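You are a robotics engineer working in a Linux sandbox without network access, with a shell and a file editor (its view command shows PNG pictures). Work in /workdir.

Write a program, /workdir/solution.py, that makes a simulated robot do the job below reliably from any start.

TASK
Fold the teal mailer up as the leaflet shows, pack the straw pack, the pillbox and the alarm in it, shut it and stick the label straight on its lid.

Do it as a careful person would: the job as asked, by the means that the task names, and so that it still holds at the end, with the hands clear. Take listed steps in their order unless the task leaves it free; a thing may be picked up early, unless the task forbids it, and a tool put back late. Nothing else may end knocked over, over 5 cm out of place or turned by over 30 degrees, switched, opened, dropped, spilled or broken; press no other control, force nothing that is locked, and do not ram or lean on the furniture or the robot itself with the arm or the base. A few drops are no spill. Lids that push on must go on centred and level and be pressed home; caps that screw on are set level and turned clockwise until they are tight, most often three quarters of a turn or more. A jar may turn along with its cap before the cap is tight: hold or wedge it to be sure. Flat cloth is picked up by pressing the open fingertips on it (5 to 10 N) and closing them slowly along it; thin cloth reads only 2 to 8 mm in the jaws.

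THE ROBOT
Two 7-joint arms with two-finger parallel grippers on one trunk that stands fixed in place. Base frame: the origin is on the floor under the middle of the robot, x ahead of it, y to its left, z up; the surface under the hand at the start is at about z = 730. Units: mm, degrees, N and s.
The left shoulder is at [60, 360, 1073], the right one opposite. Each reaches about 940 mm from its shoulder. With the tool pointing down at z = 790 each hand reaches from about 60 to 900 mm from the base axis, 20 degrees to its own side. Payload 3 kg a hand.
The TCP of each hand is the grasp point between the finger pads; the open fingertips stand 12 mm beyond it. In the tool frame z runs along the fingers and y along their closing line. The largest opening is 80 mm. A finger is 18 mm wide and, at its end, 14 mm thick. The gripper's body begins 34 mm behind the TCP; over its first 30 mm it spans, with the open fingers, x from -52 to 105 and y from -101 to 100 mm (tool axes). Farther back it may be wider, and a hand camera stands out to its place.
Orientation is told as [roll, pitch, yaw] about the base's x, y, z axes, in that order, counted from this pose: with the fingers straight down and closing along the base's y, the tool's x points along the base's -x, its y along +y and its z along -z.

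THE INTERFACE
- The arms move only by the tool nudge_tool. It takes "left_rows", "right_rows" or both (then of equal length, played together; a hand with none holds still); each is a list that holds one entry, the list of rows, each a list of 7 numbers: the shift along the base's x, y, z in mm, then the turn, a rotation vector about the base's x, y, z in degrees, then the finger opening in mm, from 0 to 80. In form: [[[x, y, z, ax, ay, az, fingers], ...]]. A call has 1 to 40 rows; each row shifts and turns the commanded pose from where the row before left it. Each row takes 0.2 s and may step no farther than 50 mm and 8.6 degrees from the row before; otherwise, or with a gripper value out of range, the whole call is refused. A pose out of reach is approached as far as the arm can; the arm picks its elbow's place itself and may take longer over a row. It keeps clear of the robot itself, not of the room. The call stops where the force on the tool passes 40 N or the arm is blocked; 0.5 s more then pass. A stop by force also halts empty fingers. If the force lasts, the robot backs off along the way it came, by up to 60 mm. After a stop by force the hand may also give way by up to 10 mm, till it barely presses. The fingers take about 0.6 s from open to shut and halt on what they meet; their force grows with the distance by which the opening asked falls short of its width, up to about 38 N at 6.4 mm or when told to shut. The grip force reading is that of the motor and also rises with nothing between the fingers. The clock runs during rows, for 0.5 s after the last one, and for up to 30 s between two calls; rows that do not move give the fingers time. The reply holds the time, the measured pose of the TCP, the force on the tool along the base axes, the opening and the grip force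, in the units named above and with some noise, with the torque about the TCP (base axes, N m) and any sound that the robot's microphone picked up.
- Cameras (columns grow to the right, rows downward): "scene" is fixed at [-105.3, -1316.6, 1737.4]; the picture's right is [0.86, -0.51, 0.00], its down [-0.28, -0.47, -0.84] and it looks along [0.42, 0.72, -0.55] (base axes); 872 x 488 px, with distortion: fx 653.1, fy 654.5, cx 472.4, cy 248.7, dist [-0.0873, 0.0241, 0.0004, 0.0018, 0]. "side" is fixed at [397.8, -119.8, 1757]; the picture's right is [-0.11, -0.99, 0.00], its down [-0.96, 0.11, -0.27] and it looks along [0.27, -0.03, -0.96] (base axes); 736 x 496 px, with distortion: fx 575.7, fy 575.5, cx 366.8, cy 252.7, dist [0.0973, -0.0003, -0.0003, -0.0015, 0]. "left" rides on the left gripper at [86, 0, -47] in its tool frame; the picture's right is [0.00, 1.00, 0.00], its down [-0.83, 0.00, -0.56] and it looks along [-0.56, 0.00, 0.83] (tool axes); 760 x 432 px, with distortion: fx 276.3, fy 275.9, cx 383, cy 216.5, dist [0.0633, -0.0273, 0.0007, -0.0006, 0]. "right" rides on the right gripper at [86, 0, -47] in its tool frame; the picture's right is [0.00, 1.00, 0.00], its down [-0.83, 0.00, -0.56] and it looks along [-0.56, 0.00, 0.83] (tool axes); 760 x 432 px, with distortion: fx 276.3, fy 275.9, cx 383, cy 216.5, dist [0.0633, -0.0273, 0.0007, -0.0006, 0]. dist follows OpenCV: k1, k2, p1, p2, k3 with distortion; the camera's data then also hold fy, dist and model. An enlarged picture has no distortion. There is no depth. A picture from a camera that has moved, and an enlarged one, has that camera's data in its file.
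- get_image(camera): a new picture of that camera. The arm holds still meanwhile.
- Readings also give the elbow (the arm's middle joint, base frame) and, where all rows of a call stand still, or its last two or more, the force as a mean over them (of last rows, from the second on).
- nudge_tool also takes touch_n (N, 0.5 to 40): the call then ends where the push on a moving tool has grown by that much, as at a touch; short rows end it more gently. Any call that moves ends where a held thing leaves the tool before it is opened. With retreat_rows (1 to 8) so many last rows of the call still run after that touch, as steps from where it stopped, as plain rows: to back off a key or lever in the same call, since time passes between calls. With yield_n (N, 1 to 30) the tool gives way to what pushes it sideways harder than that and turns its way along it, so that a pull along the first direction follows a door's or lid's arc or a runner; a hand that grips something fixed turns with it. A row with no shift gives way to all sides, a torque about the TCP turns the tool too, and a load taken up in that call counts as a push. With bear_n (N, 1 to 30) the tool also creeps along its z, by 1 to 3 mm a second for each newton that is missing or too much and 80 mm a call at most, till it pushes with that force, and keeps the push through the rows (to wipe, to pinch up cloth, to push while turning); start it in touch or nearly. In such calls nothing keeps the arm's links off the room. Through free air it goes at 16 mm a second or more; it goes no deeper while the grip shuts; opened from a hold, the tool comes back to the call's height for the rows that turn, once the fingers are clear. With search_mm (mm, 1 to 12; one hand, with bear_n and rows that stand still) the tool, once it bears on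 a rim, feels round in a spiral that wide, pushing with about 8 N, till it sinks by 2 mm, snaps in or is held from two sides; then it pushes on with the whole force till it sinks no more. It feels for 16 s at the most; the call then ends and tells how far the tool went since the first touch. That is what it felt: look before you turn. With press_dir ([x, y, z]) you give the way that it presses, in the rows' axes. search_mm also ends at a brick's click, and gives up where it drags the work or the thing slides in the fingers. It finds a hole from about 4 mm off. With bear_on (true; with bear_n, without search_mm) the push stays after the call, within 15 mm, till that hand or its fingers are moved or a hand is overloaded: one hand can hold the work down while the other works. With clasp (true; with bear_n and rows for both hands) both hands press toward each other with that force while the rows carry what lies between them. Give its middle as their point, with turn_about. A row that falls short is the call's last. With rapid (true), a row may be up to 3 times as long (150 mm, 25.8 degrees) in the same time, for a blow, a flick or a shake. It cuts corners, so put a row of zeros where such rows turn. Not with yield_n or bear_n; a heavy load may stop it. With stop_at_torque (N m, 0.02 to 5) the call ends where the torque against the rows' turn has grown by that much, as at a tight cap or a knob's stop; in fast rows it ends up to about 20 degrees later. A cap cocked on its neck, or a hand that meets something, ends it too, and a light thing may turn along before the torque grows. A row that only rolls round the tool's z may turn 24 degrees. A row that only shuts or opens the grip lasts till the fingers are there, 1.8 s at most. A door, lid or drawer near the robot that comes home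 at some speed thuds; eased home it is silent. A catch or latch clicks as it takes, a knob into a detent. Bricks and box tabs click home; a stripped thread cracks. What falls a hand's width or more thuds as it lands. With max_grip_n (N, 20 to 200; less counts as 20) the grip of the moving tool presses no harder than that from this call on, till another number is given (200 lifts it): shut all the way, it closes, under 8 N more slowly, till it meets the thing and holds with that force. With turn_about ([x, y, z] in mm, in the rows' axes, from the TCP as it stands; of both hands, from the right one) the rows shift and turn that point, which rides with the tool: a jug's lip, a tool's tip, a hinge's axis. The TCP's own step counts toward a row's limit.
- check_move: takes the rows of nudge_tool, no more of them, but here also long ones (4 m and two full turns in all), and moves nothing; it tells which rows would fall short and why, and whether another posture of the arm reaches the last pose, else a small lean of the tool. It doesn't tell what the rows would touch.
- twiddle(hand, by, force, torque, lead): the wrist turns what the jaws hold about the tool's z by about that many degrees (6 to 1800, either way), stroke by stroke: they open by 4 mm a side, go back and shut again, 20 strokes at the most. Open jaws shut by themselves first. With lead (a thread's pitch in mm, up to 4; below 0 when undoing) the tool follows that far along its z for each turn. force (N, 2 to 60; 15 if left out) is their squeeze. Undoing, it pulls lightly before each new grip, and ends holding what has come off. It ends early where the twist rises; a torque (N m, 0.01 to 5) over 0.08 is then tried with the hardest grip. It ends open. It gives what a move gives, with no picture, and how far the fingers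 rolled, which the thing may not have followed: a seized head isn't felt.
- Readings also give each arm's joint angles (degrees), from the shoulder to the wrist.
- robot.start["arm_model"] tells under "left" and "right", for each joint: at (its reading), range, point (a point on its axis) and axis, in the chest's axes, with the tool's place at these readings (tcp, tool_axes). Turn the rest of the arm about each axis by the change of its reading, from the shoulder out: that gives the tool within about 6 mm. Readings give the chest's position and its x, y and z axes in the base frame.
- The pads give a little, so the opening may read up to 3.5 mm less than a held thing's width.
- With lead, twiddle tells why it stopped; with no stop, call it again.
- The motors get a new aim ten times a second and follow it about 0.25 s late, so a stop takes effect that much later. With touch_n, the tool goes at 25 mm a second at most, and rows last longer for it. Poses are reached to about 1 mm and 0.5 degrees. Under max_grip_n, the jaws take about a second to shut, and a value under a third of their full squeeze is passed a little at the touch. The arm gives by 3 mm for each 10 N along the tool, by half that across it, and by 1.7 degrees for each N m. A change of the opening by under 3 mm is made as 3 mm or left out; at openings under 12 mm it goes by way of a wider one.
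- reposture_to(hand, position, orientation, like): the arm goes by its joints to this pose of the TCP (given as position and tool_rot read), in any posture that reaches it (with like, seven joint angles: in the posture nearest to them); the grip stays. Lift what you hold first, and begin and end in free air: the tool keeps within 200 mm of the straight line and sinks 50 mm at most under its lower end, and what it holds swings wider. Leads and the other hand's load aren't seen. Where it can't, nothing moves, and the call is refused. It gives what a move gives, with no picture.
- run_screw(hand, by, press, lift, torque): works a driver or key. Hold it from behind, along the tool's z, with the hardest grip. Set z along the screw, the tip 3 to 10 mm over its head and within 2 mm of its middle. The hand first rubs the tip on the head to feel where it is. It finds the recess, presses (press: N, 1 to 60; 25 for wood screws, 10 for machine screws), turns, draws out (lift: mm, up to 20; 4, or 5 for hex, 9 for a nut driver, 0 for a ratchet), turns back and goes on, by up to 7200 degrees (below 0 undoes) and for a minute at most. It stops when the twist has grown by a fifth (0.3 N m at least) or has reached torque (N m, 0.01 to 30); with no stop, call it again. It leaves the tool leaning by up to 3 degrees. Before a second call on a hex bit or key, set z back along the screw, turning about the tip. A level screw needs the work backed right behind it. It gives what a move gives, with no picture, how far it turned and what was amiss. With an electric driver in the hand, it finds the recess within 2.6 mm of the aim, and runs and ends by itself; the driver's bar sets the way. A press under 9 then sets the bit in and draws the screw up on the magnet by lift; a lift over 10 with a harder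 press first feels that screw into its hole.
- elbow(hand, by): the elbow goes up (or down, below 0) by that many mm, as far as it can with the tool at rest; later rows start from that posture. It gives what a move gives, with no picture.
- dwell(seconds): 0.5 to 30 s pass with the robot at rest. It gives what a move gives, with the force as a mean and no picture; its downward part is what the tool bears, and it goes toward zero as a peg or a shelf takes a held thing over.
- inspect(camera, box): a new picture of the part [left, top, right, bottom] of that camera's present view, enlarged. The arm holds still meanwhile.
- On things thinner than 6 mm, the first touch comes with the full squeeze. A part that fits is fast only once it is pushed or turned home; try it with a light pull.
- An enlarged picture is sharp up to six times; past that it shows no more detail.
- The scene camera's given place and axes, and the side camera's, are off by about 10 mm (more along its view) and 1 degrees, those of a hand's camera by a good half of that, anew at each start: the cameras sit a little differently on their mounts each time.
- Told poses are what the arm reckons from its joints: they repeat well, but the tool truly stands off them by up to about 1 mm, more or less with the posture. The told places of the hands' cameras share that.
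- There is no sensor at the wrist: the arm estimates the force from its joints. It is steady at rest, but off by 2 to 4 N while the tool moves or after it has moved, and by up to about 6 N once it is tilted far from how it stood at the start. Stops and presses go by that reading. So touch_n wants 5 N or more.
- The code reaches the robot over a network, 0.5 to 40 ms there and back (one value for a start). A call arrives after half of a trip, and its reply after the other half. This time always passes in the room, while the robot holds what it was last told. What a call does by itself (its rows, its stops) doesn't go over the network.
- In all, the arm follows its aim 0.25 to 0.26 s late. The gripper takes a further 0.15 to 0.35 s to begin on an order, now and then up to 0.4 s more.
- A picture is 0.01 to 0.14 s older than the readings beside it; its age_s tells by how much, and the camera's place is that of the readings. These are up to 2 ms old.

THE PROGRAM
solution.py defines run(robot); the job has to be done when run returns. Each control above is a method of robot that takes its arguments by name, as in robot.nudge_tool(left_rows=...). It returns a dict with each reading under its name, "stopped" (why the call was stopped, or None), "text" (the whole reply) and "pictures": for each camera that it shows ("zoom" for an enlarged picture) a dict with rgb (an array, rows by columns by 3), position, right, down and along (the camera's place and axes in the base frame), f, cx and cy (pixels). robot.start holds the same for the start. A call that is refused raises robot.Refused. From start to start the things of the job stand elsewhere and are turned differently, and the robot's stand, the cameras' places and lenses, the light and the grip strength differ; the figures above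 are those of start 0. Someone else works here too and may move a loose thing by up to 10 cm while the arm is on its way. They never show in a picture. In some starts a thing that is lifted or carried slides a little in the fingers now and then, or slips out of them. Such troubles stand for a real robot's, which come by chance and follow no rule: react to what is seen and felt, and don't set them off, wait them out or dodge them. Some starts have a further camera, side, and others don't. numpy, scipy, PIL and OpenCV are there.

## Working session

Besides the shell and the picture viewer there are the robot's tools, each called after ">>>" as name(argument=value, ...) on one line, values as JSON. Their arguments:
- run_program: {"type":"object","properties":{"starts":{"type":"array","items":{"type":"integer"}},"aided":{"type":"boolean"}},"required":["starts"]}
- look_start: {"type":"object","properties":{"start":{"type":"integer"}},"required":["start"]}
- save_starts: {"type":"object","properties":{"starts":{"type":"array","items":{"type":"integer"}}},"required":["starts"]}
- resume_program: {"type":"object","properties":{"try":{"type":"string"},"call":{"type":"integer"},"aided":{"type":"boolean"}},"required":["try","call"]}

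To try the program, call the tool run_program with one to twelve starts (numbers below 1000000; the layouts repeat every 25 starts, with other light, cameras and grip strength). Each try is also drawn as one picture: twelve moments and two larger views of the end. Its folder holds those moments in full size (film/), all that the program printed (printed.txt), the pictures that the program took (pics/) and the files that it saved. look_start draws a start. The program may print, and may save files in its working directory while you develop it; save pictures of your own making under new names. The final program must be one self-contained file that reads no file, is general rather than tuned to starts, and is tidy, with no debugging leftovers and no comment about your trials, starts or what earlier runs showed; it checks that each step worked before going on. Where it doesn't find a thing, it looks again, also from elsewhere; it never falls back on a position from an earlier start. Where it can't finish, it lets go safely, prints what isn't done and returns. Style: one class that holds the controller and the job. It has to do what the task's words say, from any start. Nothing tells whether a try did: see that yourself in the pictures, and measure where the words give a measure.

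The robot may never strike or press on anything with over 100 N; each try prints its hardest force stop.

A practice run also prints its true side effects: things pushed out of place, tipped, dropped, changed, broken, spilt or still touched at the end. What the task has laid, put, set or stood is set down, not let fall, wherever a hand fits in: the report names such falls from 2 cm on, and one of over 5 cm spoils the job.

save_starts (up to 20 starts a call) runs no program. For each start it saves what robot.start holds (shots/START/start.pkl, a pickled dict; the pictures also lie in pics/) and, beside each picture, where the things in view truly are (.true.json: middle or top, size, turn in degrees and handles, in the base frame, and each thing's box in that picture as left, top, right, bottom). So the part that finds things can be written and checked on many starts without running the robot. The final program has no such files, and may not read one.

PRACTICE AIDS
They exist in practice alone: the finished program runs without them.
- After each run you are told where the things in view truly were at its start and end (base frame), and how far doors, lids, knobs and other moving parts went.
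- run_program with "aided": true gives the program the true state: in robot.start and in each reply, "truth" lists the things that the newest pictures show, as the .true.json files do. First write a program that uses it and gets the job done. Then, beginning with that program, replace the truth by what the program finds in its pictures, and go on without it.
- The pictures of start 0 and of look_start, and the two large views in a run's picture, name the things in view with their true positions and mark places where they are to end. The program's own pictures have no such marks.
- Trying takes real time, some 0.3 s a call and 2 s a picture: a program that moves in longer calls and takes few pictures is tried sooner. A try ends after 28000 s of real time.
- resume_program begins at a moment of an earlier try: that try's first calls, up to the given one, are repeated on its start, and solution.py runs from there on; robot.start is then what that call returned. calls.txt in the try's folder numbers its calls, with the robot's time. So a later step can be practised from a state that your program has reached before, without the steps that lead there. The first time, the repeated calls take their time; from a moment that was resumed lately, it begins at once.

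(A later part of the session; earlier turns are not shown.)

View /tmp/m.png

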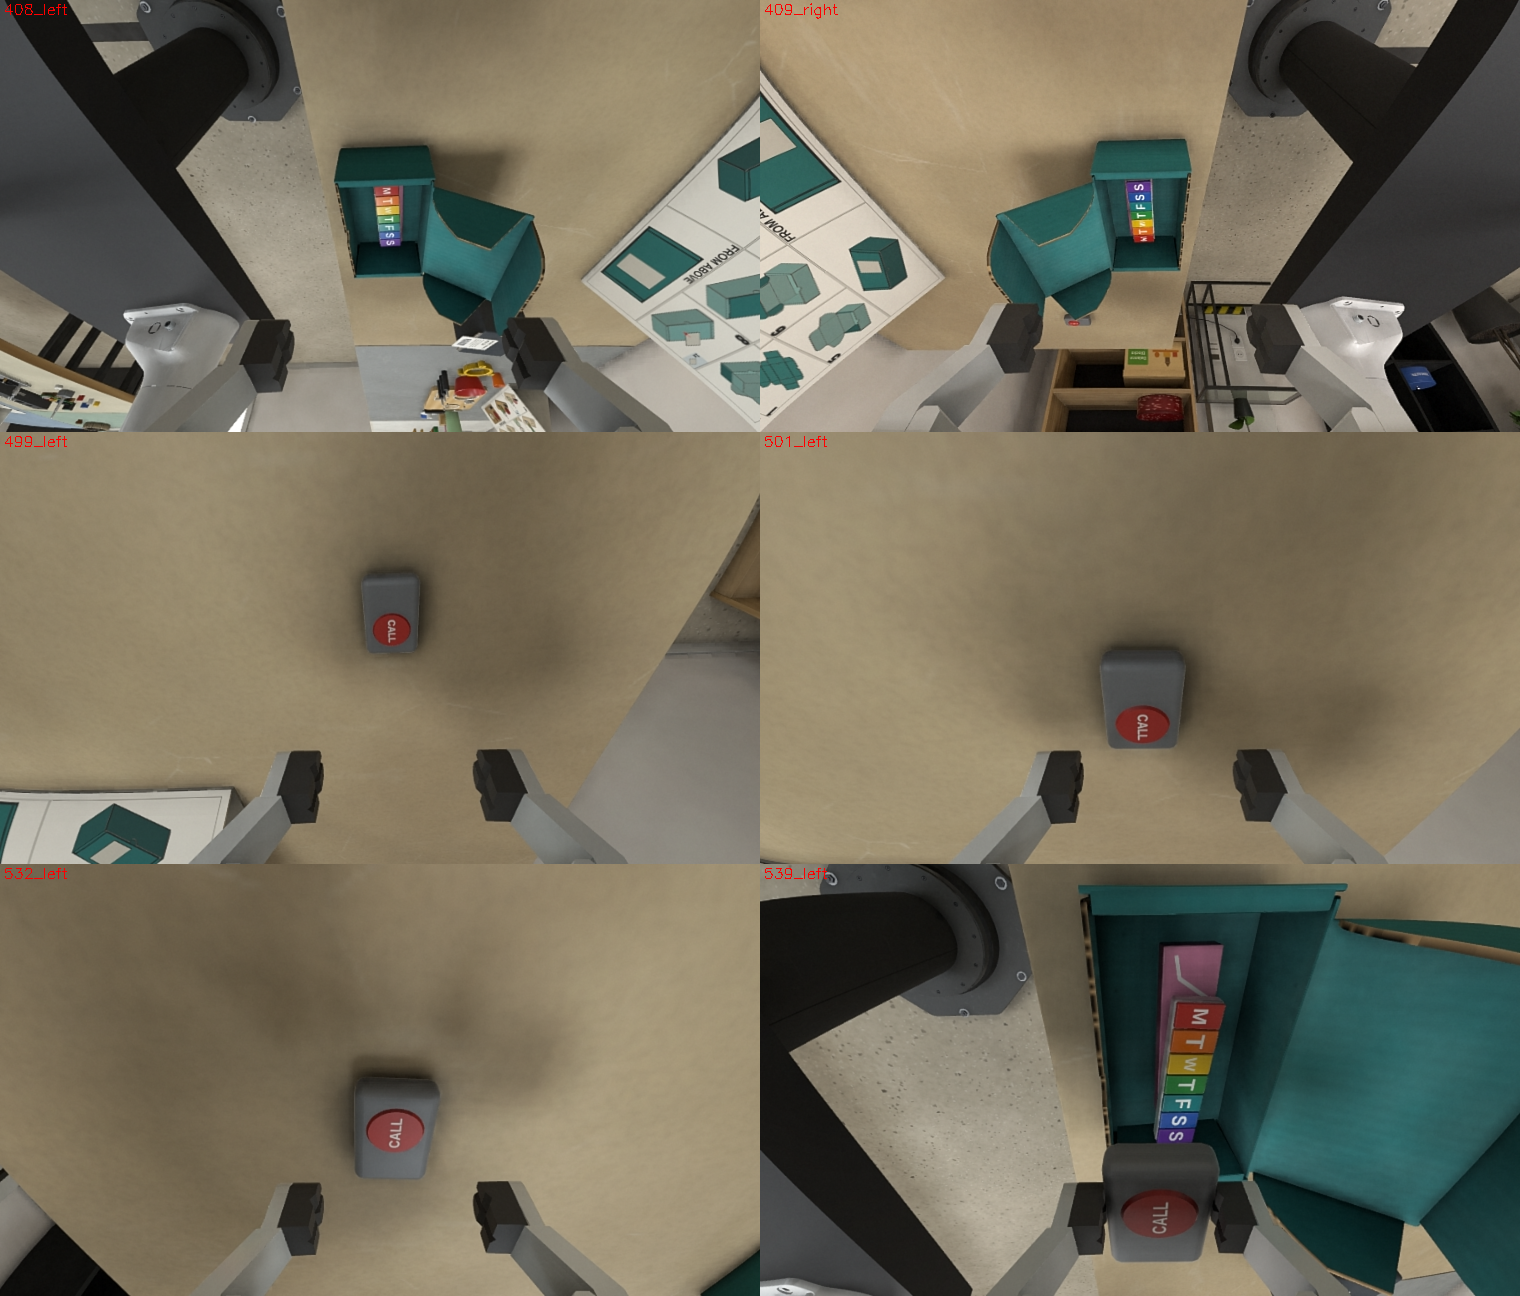

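```bash
cd /workdir; wc -l src/*.py; cat src/a_head.py src/b_arm.py
```

```text
   379 src/a_head.py
   259 src/b_arm.py
   329 src/c_paths.py
   265 src/e_move.py
   257 src/f_see.py
   143 src/g_plan.py
   446 src/h_job.py
  2078 total
"""Folds the teal mailer, packs it, shuts it and labels it with two arms and their cameras.

Units are mm, degrees, N and s. The mailer's frame has its origin under the middle of the floor
panel, X along the long side, Y toward the lid and Z up. A pose is (TCP, tool axes, jaw opening).
Steps that are done on both sides are written for the right side and mirrored for the left.
"""
from functools import partial

import cv2
import numpy as np
from scipy.spatial.distance import cdist
from scipy.spatial.transform import Rotation

HANDS = ('left', 'right')
SIDES = {1: 'right', -1: 'left'}
TABLE = 730.0
UP = np.array([0.0, 0.0, 1.0])
TOOL_DOWN = np.diag([-1.0, 1.0, -1.0])
TIP = 12.3                      # from the TCP to the fingertips
CARD = 2.7                      # thickness of the card
HALF = CARD / 2
LID_TOP = 65.7
SET_TIME = 10                   # a crease that is held bent for so long springs back least
ELBOW_ROOM = 570.0              # with the hands so far ahead the elbows swing freely
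TRAVEL = 250                    # fingertips at this height pass over the upright lid

COLOURS = {'table': (140, 125, 97), 'pink': (165, 100, 120), 'red': (125, 40, 35),
           'orange': (150, 75, 32), 'yellow': (150, 120, 28), 'green': (45, 95, 48),
           'teal': (40, 88, 86), 'blue': (40, 63, 112), 'violet': (78, 45, 108),
           'grey': (80, 80, 77), 'white': (180, 177, 166), 'black': (42, 44, 46)}
# For each thing: length, width, foot and top of its coloured part; its colours; the colours
# that tell it from the others; and the colours around it.
THINGS = {'straw pack': ((130, 36, 0, 16), 'pink', 'pink', 'table teal'),
          'pillbox': ((119, 32, 16, 16), 'red orange yellow green teal blue violet', 'green blue violet', 'table'),
          'alarm': ((62, 40, 0, 15), 'grey black red', 'red', 'table teal'),
          'label': ((55, 80, 75, 75), 'white', 'white', 'grey black')}
FEEDER = (120, 118, 0, 75)
ITEMS = ('straw pack', 'pillbox', 'alarm')
LEAFLET = np.array([(-210, 0, 0), (210, 0, 0), (210, 96, 265), (-210, 96, 265)], float)
LABEL_AHEAD = 43                # from the feeder's middle to the label's
LABEL_TAB = 26                  # the stiff end of the label that overhangs the peel bar
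LABEL_X = 21                    # where the leaflet shows the label on the lid
PLAN_STEP = 4                   # the grid on which the table is mapped
PLAN = np.mgrid[200.0:1100:PLAN_STEP, -700.0:750:PLAN_STEP].transpose(1, 2, 0)


# ---------------------------------------------------------------------------- geometry

def cos_sin(angle):
    return np.cos(np.radians(angle)), np.sin(np.radians(angle))


def wrap(angle, period=360):
    return (angle + period / 2) % period - period / 2


def turn(vector):
    """The matrix of a rotation vector."""
    return cv2.Rodrigues(np.radians(np.array(vector, float)))[0]


def turn_between(first, second):
    return Rotation.from_matrix(second @ first.T).as_rotvec(degrees=True)


def frame(place):
    """Origin and axes of something that stands on the table at (x, y, yaw)."""
    return np.array([place[0], place[1], TABLE]), turn([0, 0, place[2]])


def placed(place, points):
    """Points of a thing's own frame, flat or with heights, in the base frame."""
    origin, axes = frame(place)
    points = np.asarray(points, float)
    size = points.shape[-1]
    return points @ axes[:size, :size].T + origin[:size]


def offset_to(start, goal, period=360):
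    """The shift and the shortest turn from one place to another."""
    return np.r_[np.subtract(goal, start)[:2], wrap(goal[2] - start[2], period)]


def near(start, goal, distance, angle, period=360):
    x, y, yaw = offset_to(start, goal, period)
    return np.hypot(x, y) < distance and abs(yaw) < angle


def between(start, goal):
    """Places a few mm and degrees apart that lead from one place to another."""
    offset = offset_to(start, goal)
    count = int(max(np.hypot(*offset[:2]) / 12, abs(offset[2]) / 3)) + 2
    return list(start + np.linspace(0, 1, count)[:, None] * offset)


def rectangle(length, width):
    return np.array([(-1, -1), (1, -1), (1, 1), (-1, 1)]) * (length / 2, width / 2)


def at_height(points, z):
    return np.c_[points, np.full(len(points), float(z))]


def feeder_of(label):
    """The feeder's place for a label's, whose tab points along its -Y."""
    return np.r_[placed(label, (0, LABEL_AHEAD)), label[2]]


def rim_samples(outline, spacing):
    """Points along a counter-clockwise outline, and its outward normals there."""
    points, normals = [], []
    for start, end in zip(outline, np.roll(outline, -1, 0)):
        length = np.linalg.norm(end - start)
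        count = max(1, int(length / spacing))
        points += [start + (end - start) * (i + 0.5) / count for i in range(count)]
        normals += [np.array([end[1] - start[1], start[0] - end[0]]) / length] * count
    return np.array(points), np.array(normals)


def distance_outside(outline, points):
    """How far each point lies outside an outline; below zero inside it."""
    outline = np.asarray(outline, np.float32)
    return -np.array([cv2.pointPolygonTest(outline, (float(x), float(y)), True) for x, y in points])


def climb(score, start, steps, halvings):
    """Maximises a score by stepping along one coordinate at a time."""
    best, steps = np.array(start, float), np.array(steps, float)
    top = score(best)
    for _ in range(halvings + 1):
        for _ in range(20):
            before = top
            for move in np.diag(steps):
                for trial in (best + move, best - move):
                    value = score(trial)
                    if value > top:
                        best, top = trial, value
                        break
            if top == before:
                break
        steps /= 2
    return best, top


# ---------------------------------------------------------------------------- the mailer

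def mailer_panels():
    """For each panel: its parent, its crease, its outline in the flat blank and its rim."""
    def both_x(half):
        return half + [(-x, y) for x, y in half[::-1]]

    def both_y(half):
        return half + [(x, -y) for x, y in half[::-1]]

    ear = [(90, 55), (133.5, 54.8), (137.5, 59), (137.3, 96.5), (112.5, 111), (90, 112.3)]
    wing = [(82, 118), (91, 118.8), (98.5, 121.5), (109, 128), (121, 139.3), (128.5, 148.5),
            (136, 160), (136, 189), (82, 208.7)]
    flap = [(77.4, 214.4), (77.5, 248), (76, 257), (70.5, 265), (64, 269.5), (56, 271.3)]
    front = [(1, -103.4), (7, -106), (12, -114), (90, -114), (90, -51.5)]
    rows = [('floor', None, (0, 0), (0, 0), both_x([(93.3, -51.5), (93.3, 51.5)])),
            ('front wall', 'floor', (0, -51.5), (0, -1), both_x(front)),
            ('back wall', 'floor', (0, 51.5), (0, 1), both_x([(90, 51.5), (90, 114.5)])),
            ('lid', 'back wall', (0, 114.5), (0, 1), both_x([(82.5, 114.5), (82.5, 214.4)])),
            ('tuck flap', 'lid', (0, 214.4), (0, 1), both_x(flap))]
    for sign, side in SIDES.items():
        for name, parent, crease, outline in (
                ('front ear', 'front wall', 90, [(x, -y) for x, y in ear]),
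                ('back ear', 'back wall', 90, ear),
                ('outer wall', 'floor', 93.3, both_y([(93.3, 53), (156.3, 53)])),
                ('wall top', f'{side} outer wall', 156.3, both_y([(156.3, 49), (163, 48.6)])),
                ('inner wall', f'{side} wall top', 163, both_y([(163, 48.6), (224.2, 45.5)])),
                ('lid wing', 'lid', 82, wing)):
            rows.append((f'{side} {name}', parent, (sign * crease, 0), (sign, 0),
                         [(sign * x, y) for x, y in outline]))
    panels = {}
    for name, parent, crease, outward, outline in rows:
        outline = np.array(outline, float)
        if cv2.contourArea(outline.astype(np.float32), oriented=True) < 0:
            outline = outline[::-1]
        rim, normals = rim_samples(outline, 6)
        panels[name] = dict(parent=parent, crease=np.array([*crease, HALF]), outline=outline,
                            axis=np.cross([*outward, 0], UP), rim=rim, normals=normals)
    for name, panel in panels.items():
        beyond = panel['rim'] + panel['normals']
        joined = [other for key, other in panels.items()
                  if key == panel['parent'] or other['parent'] == name]
        panel['creased'] = np.any([distance_outside(other['outline'], beyond) < 0
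                                   for other in joined], axis=0)
    return panels


PANELS = mailer_panels()


def panel_frames(place, fold):
    """For each panel, the shift and turn that take it from the flat blank to the base frame."""
    frames = {}
    for name, panel in PANELS.items():
        if panel['parent'] is None:
            frames[name] = frame(place)
            continue
        shift, axes = frames[panel['parent']]
        bend = turn(panel['axis'] * fold[name])
        frames[name] = shift + axes @ (panel['crease'] - bend @ panel['crease']), axes @ bend
    return frames


def mailer_points(place, fold, names=PANELS):
    frames = panel_frames(place, fold)
    return np.vstack([at_height(PANELS[name]['rim'][::2], HALF) @ frames[name][1].T + frames[name][0]
                      for name in names])


def blank_supported(place, edge):
    return placed(place, (0, 45))[0] > edge + 45


def facing_height(view, shift, axes):
    """The height in the blank of that face of a panel which a camera sees."""
    return CARD if (view['eye'] - shift) @ axes[:, 2] > HALF else 0.0


def mailer_faces(view, frames):
    return [at_height(PANELS[name]['outline'], facing_height(view, shift, axes)) @ axes.T + shift
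            for name, (shift, axes) in frames.items()]


# ---------------------------------------------------------------------------- pictures

def aim_view(view, mount):
    """The view with its camera set off from the told place by a turn and a shift of its mount."""
    axes = turn(mount[:3]) @ view['told axes']
    return dict(view, axes=axes, eye=view['told eye'] + mount[3:] @ view['told axes'])


def project(view, points):
    seen = (points - view['eye']) @ view['axes'].T
    depth = np.maximum(seen[..., 2], 5)
    x, y = seen[..., 0] / depth, seen[..., 1] / depth
    k1, k2, p1, p2, k3 = view['dist']
    r2 = np.minimum(x * x + y * y, 3)
    gain = 1 + r2 * (k1 + r2 * (k2 + r2 * k3))
    u = x * gain + 2 * p1 * x * y + p2 * (r2 + 2 * x * x)
    v = y * gain + p1 * (r2 + 2 * y * y) + 2 * p2 * x * y
    return np.clip(np.stack([u, v], -1) * view['focal'] + view['centre'], -5000, 5000)


def sample(image, pixels):
    pixels = np.asarray(pixels, np.float32)
    return cv2.remap(image, pixels[..., 0], pixels[..., 1], cv2.INTER_LINEAR,
                     borderMode=cv2.BORDER_CONSTANT)


def paint(shape, polygons, scale=1.0):
    mask = np.zeros(shape, np.uint8)
    for polygon in polygons:
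        corners = np.round(((polygon + 0.5) * scale - 0.5) * 8).astype(np.int32)
        cv2.fillPoly(mask, [corners], 1, shift=3)
    return mask


def hull(pixels):
    return cv2.convexHull(pixels.astype(np.float32))[:, 0]


def hide(view, solids):
    """Marks what some convex solids cover in a view as not to be used."""
    outlines = [hull(project(view, solid)) for solid in solids
                if ((solid - view['eye']) @ view['axes'][2]).min() > 10]
    view['free'] = view['free'] * (1 - cv2.dilate(paint(view['free'].shape, outlines), np.ones((15, 15))))


def block_corners(size):
    return np.vstack([at_height(rectangle(*size[:2]), z) for z in size[2:]])


def overlap(votes, polygons, scale=1.0):
    """The sum of a map of votes within the polygons."""
    return cv2.sumElems(votes * paint(votes.shape, polygons, scale))[0]


def name_colours(rgb):
    """For each pixel, the number of the nearest of COLOURS; hue counts more than brightness."""
    def features(colours):
        logs = np.log(colours + 10)
        return logs - 0.72 * logs.mean(-1, keepdims=True)

    known = features(np.array(list(COLOURS.values()), np.float32))
    seen = features(cv2.GaussianBlur(rgb, (0, 0), 0.7))
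    return np.argmax(seen @ known.T - (known ** 2).sum(1) / 2, -1).astype(np.uint8)


def coloured(view, names):
    return np.isin(view['colours'], [list(COLOURS).index(name) for name in names.split()])


def colour_votes(view, wanted, tolerated=''):
    """+1 where a view shows the wanted colours, 0 where tolerated ones or the robot, else -1."""
    return (2.0 * coloured(view, wanted) + coloured(view, tolerated) - 1).astype(np.float32) * view['free']


def covered(views, votes, corners):
    """The sum of the views' votes within the outline of a solid."""
    return sum(overlap(vote, [hull(project(view, corners))]) for view, vote in zip(views, votes))


def filled(views, colours, corners):
    """The share of a solid's visible outline that shows certain colours."""
    shown = covered(views, [coloured(view, colours) * view['free'] for view in views], corners)
    return shown / max(150, covered(views, [view['free'] for view in views], corners))


def fit_solid(views, colours, corners_at, start, steps):
    """Finds the values for which a solid's outline covers certain colours best; and their share."""
    votes = [colour_votes(view, colours) for view in views]
    values, _ = climb(lambda values: covered(views, votes, corners_at(values)), start, steps, 5)
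    return values, filled(views, colours, corners_at(values))


def plan_patch(length, width, yaw):
    """A rectangle as a filter on the grid of PLAN."""
    return paint((51, 51), [25 + placed((0, 0, yaw), rectangle(length, width))[:, ::-1] / PLAN_STEP])


def edge_offsets(image, pixels, normals, reach):
    """Along each normal: how far off the image drops most, and by how much."""
    steps = np.arange(-reach - 3, reach + 3.01, 0.5)
    profiles = sample(image, pixels[:, None] + steps[:, None] * normals[:, None])
    drops = np.maximum(profiles[:, :-4] - profiles[:, 4:], 0)
    steps = steps[2:-2]
    peaks = steps[np.argmax(drops * np.exp(-0.5 * (steps / reach) ** 2), 1)]
    weights = drops ** 2 * (np.abs(steps - peaks[:, None]) <= 2) + 1e-9
    return weights @ steps / weights.sum(1), np.sqrt(weights.max(1))


def unit_normals(view, points, along, beyond):
    """Pixels of rim points, and the normals in the picture that point out of their face."""
    pixels = project(view, points)
    tangent = project(view, points + along) - pixels
    normals = np.c_[tangent[:, 1], -tangent[:, 0]]
    normals /= np.linalg.norm(normals, axis=1, keepdims=True) + 1e-9
    outward = np.sum((project(view, points + beyond) - pixels) * normals, 1)
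    return pixels, normals * np.where(outward < 0, -1, 1)[:, None]


def mailer_edges(view, frames, reach):
    """Matches the model's outline with the teal's: (panel, points, normals, pixels seen)."""
    faces = [project(view, face) for face in mailer_faces(view, frames)]
    model = cv2.morphologyEx(paint(view['teal'].shape, faces), cv2.MORPH_CLOSE, np.ones((5, 5)))
    matches, expected = [], 0
    for name, (shift, axes) in frames.items():
        panel = PANELS[name]
        near = facing_height(view, shift, axes)
        points = at_height(panel['rim'], near)
        beyond = at_height(panel['normals'], 0)
        points = points + beyond * HALF * 0.7 * panel['creased'][:, None]
        pixels, normals = unit_normals(view, points @ axes.T + shift,
                                       np.cross(UP, beyond) @ axes.T, beyond @ axes.T)
        across = pixels[:, None] + np.array([-4, 0, 2.5, 5])[:, None] * normals[:, None]
        on_outline = (sample(model, across)[:, 2:] == 0).all(1)
        on_outline &= (sample(view['free'], across) > 0).all(1)
        offsets, drops = edge_offsets(view['green'], pixels, normals, reach)
        seen = pixels + offsets[:, None] * normals
        teal = sample(view['teal'], seen[:, None] + np.array([-2, 2.5])[:, None] * normals[:, None])
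        good = on_outline & (drops > 6) & (teal[:, 0] > 0) & (teal[:, 1] == 0)
        expected += on_outline.sum()
        if good.any():
            matches.append((name, points[good], normals[good], seen[good]))
    return matches, expected


def refine(misses, start, prior, spread, tolerance):
    """One robust Gauss-Newton step; also gives the misses before it and the uncertainty."""
    miss = misses(start)
    slopes = np.array([(misses(start + step) - miss) / 0.1 for step in 0.1 * np.eye(len(start))]).T
    weights = 1 / (1 + (miss / tolerance) ** 2) ** 2 / 2
    inverse = np.linalg.inv(slopes.T @ (slopes * weights[:, None]) + np.diag(1 / spread ** 2))
    step = inverse @ (slopes.T @ (miss * weights) + (start - prior) / spread ** 2)
    return start - step, miss, np.sqrt(np.diag(inverse))


# ---------------------------------------------------------------------------- hands and arms

def tool(camera, lean=0.0, toward=0.0):
    """Tool axes by headings: the camera's side of the hand, and where the hand leans."""
    cos, sin = cos_sin(toward)
    return turn([-lean * sin, lean * cos, 0]) @ turn([0, 0, camera - 180]) @ TOOL_DOWN


def leaning(right, forward, camera=-90):
    """Tool axes for a hand that leans to the right and toward the front wall."""
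    return tool(camera, np.hypot(right, forward), np.degrees(np.arctan2(-forward, right)))


def pose(point, axes, jaws, on=(0, 0, TIP)):
    """The pose that puts a point on the tool, by default the tip, at a point."""
    return np.array(point, float) - axes @ on, axes, jaws


def lifted(start, height, jaws=None):
    return start[0] + height * UP, start[1], start[2] if jaws is None else jaws


def moved(start, shift):
    return start[0] + shift, start[1], start[2]


def gripping(start, jaws):
    return start[0], start[1], jaws


def withdrawn(start, distance):
    """A pose drawn back along its own fingers."""
    return start[0] - distance * start[1][:, 2], start[1], start[2]


def swung_about(start, point, vector):
    """A pose carried along by a turn about a point."""
    return point + turn(vector) @ (start[0] - point), turn(vector) @ start[1], start[2]


def tip_at(start, height):
    """A pose moved up or down, so that upright fingertips would be at a height over the table."""
    return lifted(start, TABLE + height + TIP - start[0][2])


def overhead(start, height=TRAVEL):
    return max(start, tip_at(start, height), key=lambda step: step[0][2])


def posed(place, poses, side=1):
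    """Poses of a thing's own frame in the base frame; mirrored for the left side."""
    origin, axes = frame(place)
    return [(origin + axes @ (tcp * [side, 1, 1]), axes @ (spin * [[side], [1], [1]] * [1, side, 1]), jaws)
            for tcp, spin, jaws in poses]


def heading(hand, axes):
    """How far a hand is turned from the middle of its range, in which its camera is outward."""
    return wrap(np.degrees(np.arctan2(axes[1, 0], axes[0, 0])) - (90 if hand == 'left' else -100))


def divided(starts, paths, speed, spin):
    """Cuts the paths of one or both hands into poses that lie one row apart."""
    steps, starts = [], dict(starts)
    for goals in zip(*paths.values()):
        legs = {}
        for hand, (tcp, axes, jaws) in zip(paths, goals):
            start, start_axes, _ = starts[hand]
            yaw = heading(hand, axes) - heading(hand, start_axes)
            yaw = yaw * UP * (abs(yaw) > 120)
            legs[hand] = tcp - start, yaw, turn_between(turn(yaw) @ start_axes, axes), jaws
        count = max(int(max(np.linalg.norm(shift) / speed, (abs(yaw[2]) + np.linalg.norm(rest)) / spin) + 0.999)
                    for shift, yaw, rest, _ in legs.values())
        for part in np.linspace(0, 1, max(count, 1) + 1)[1:]:
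            steps.append({hand: (starts[hand][0] + part * shift,
                                 turn(part * rest) @ turn(part * yaw) @ starts[hand][1], jaws)
                          for hand, (shift, yaw, rest, jaws) in legs.items()})
        starts.update(steps[-1])
    return steps


def finger_corners(jaws, sign):
    return np.array([(side * x, sign * (jaws / 2 + y), z) for side in (1, -1) for x, y, z in (
        (9, 0, TIP), (9, 14, TIP), (10.5, 26, -24), (10.5, 26, -40), (10.5, 11, -40), (9, 0, -8))])


CUBE = np.indices((2, 2, 2)).reshape(3, -1).T * 2 - 1
# Boxes as their lowest and highest corners. The first of each set widens with the jaws.
HAND_BOXES = np.array([((-10, -19, -34), (10, 19, TIP)), ((-22, -101, -112), (22, 101, -34)),
                       ((-52, -14, -90), (0, 14, -45)), ((28, -17, -104), (112, 17, -45)),
                       ((-44, -44, -290), (44, 44, -105))], float)
LOADED_BOXES = np.vstack([HAND_BOXES, [((-85, -22, -8), (85, 22, TIP + 10))]])
BLANK_BOXES = np.array([((-228, -53, 0), (228, 53, 30)), ((-138, -114, 0), (138, 205, 30)),
                        ((-78, 0, 0), (78, 272, 30)), ((-175, -95, 0), (175, 95, 30))], float)
TRAY_BOXES = np.array([((-228, -53, 0), (228, 53, 30)), ((-140, -70, 0), (140, 70, 70)),
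                       ((-136, 0, 60), (136, 110, 150))], float)


def box_gap(boxes, poses, points):
    """How near some boxes, carried through poses, come to points; below zero they touch."""
    origins, axes, jaws = (np.array(column) for column in zip(*poses))
    local = (points - origins[:, None]) @ axes
    gaps = []
    for number, (low, high) in enumerate(boxes):
        half = (high - low) / 2 + (number == 0) * jaws[:, None, None] * [0, 0.5, 0]
        gaps.append((np.abs(local - (low + high) / 2) - half).max(-1).min())
    return min(gaps)


def sweep_gap(sweep, points):
    """The same for a sweep: a list of (boxes, poses)."""
    return min(box_gap(boxes, poses, points) for boxes, poses in sweep)


def sliding(boxes, *places):
    """The sweep of the mailer along a route."""
    return [(boxes, [(*frame(place), 0) for leg in zip(places, places[1:]) for place in between(*leg)])]


def block_points(place, size):
    rim = rim_samples(rectangle(*size[:2]), 12)[0]
    return placed(place, np.vstack([at_height(rim, z) for z in np.arange(size[3], 0, -25)]))


def leaflet_points(place):
    across, up = np.mgrid[0:1:22j, 0.03:1:12j].reshape(2, -1, 1)
    return placed(place, LEAFLET[0] + across * (LEAFLET[1] - LEAFLET[0]) + up * (LEAFLET[3] - LEAFLET[0]))


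def lowest_corner(axes, jaws):
    """The point of the fingertips that meets a level surface first."""
    corners = np.array([(x, y, TIP) for x in (-9, 9) for y in (-jaws / 2 - 14, jaws / 2 + 14)])
    heights = corners @ axes[2]
    return corners[heights < heights.min() + 0.3].mean(0)


def arm_model(start, hand):
    told = start['arm_model'][hand]
    chest, chest_axes = np.array(start['chest position']), np.array(start['chest axes'])
    axes = np.array(told['axis']) @ chest_axes
    axes /= np.linalg.norm(axes, axis=1, keepdims=True)
    tool_axes = Rotation.from_matrix((np.array(told['tool_axes']) @ chest_axes).T).as_matrix()
    return dict(at=np.array(told['at']), range=np.array(told['range']), axes=axes,
                cross=np.array([np.cross(np.eye(3), axis) for axis in axes]),
                points=chest + np.array(told['point']) @ chest_axes, tool=tool_axes,
                tcp=chest + np.array(told['tcp']) @ chest_axes, sign=1 if hand == 'right' else -1)


def forward(arm, postures):
    """For rows of joint angles: the joints' points and axes, the TCP and the tool's axes."""
    spin, shift = np.tile(np.eye(3), (len(postures), 1, 1)), np.zeros((len(postures), 3))
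    points, axes = [], []
    for j, cross in enumerate(arm['cross']):
        cos, sin = cos_sin((postures[:, j] - arm['at'][j])[:, None, None])
        points.append(spin @ arm['points'][j] + shift)
        axes.append(spin @ arm['axes'][j])
        spin = spin @ (np.eye(3) + sin * cross + (1 - cos) * (cross @ cross))
        shift = points[-1] - spin @ arm['points'][j]
    return np.stack(points, 1), np.stack(axes, 1), spin @ arm['tcp'] + shift, spin @ arm['tool']


def step_toward(arm, postures, tcp, tool_axes):
    """The smallest change of the joints toward a pose, as the arm's own controller makes it."""
    points, axes, now, spin = forward(arm, postures)
    error = np.c_[(tcp - now) / 300,
                  Rotation.from_matrix(tool_axes @ spin.transpose(0, 2, 1)).as_rotvec()]
    rates = np.concatenate([np.cross(axes, now[:, None] - points) / 300, axes], 2)
    gram = rates.transpose(0, 2, 1) @ rates + 1e-5 * np.eye(6)
    change = np.degrees(rates @ np.linalg.solve(gram, error[..., None]))[..., 0]
    return postures + np.clip(change, -20, 20)


def follow(arm, postures, path):
    """The postures that the arm has at each pose of a path, for several that it may start in."""
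    _, _, tcps, spins = forward(arm, postures[:1])
    start, start_axes, passed = tcps[0], spins[0], [postures]
    for tcp, axes, _ in path:
        swing = turn_between(start_axes, axes)
        count = int(max(np.linalg.norm(tcp - start) / 12, np.linalg.norm(swing) / 2.5) + 0.95)
        for i in range(1, count + 1):
            postures = step_toward(arm, postures, start + (tcp - start) * i / count,
                                   turn(swing * i / count) @ start_axes)
        passed.append(postures)
        start, start_axes = tcp, axes
    return np.array(passed)


def overreach(arm, poses):
    """By how much the wrist, in the worst of some poses, is too far from the shoulder or too near."""
    x, y, z = np.array([(tcp - arm['points'][0]) @ axes for tcp, axes, _ in poses]).T
    spans = np.hypot(np.hypot(x, y) - 88, z - 208)
    return max(spans.max() - 708, 262 - spans.min())


def postures_for(arm, tcp, axes, near, count=60):
    """Postures that reach a pose, found from a given one and from others spread over the range."""
    low, high = arm['range'].T
    postures = np.random.default_rng(0).uniform(0, 1, (count, 7))
    postures = low + (high - low) * (0.5 + (postures - 0.5) * [0.6, 0.4, 0.5, 0.5, 0.8, 0.5, 0.8])
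    postures[:, 1] += 30
    postures[0] = near
    for _ in range(40):
        postures = np.clip(step_toward(arm, postures, tcp, axes), low + 1, high - 1)
    _, _, tcps, spins = forward(arm, postures)
    return postures[(np.linalg.norm(tcps - tcp, axis=1) < 1) & (np.abs(spins - axes).max((1, 2)) < 0.01)]


def joint_room(arm, postures):
    return np.minimum(postures - arm['range'][:, 0], arm['range'][:, 1] - postures).min(-1)


def elbow_swings(arm, posture):
    """The chain of postures in which the tool stays where it is, and this one's number in it."""
    _, _, tcp, spin = forward(arm, posture[None])
    chains = []
    for sign in (1, -1):
        now, way, chain = posture[None], sign * np.array([-1.0, 0, 1, 0, 0, 0, 0]), []
        for i in range(1, 61):
            points, axes, _, _ = forward(arm, now)
            free = np.linalg.svd(np.c_[np.cross(axes[0], tcp - points[0]) / 300, axes[0]].T)[2][-1]
            way = free * np.sign(free @ way)
            now = step_toward(arm, now + 4 * way, tcp[0], spin[0])
            if joint_room(arm, now)[0] < min(8, joint_room(arm, posture)):
                break
            if i % 3 == 0:
                chain.append(step_toward(arm, now, tcp[0], spin[0])[0])
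        chains.append(chain)
    return np.array(chains[1][::-1] + [posture] + chains[0]), len(chains[1])


def shortfall(value, wanted):
    return np.maximum(wanted - value, 0)


def crowding(gap):
    """The cost of a gap between the arms."""
    return 4 * shortfall(gap, 32) + 0.3 * shortfall(gap, 70)


BALL_RADII = np.array([75, 60, 60, 38, 40, 50, 52, 52, 48, 50, 47])


def arm_balls(arm, postures):
    """Middles of the balls that stand for the arm, from the elbow to the hand."""
    points, axes, tcp, spin = forward(arm, postures.reshape(-1, 7))
    wrist, along, bulge = points[:, 4], arm['sign'] * axes[:, 4], arm['sign'] * axes[:, 5]
    balls = [points[:, 3]]
    balls += [wrist - back * along + out * bulge for back, out in (
        (300, 0), (230, 0), (150, 62), (80, 78), (0, 88), (0, 40), (0, -10))]
    balls += [tcp - back * spin[:, :, 2] for back in (247, 182, 117)]
    return np.stack(balls, 1).reshape(*postures.shape[:-1], len(BALL_RADII), 3)


def arm_gap(first, second):
    """The narrowest gap between the balls of two arms."""
    apart = np.linalg.norm(first[..., :, None, :] - second[..., None, :, :], axis=-1)
    return (apart - BALL_RADII[:, None] - BALL_RADII).min((-1, -2))
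```

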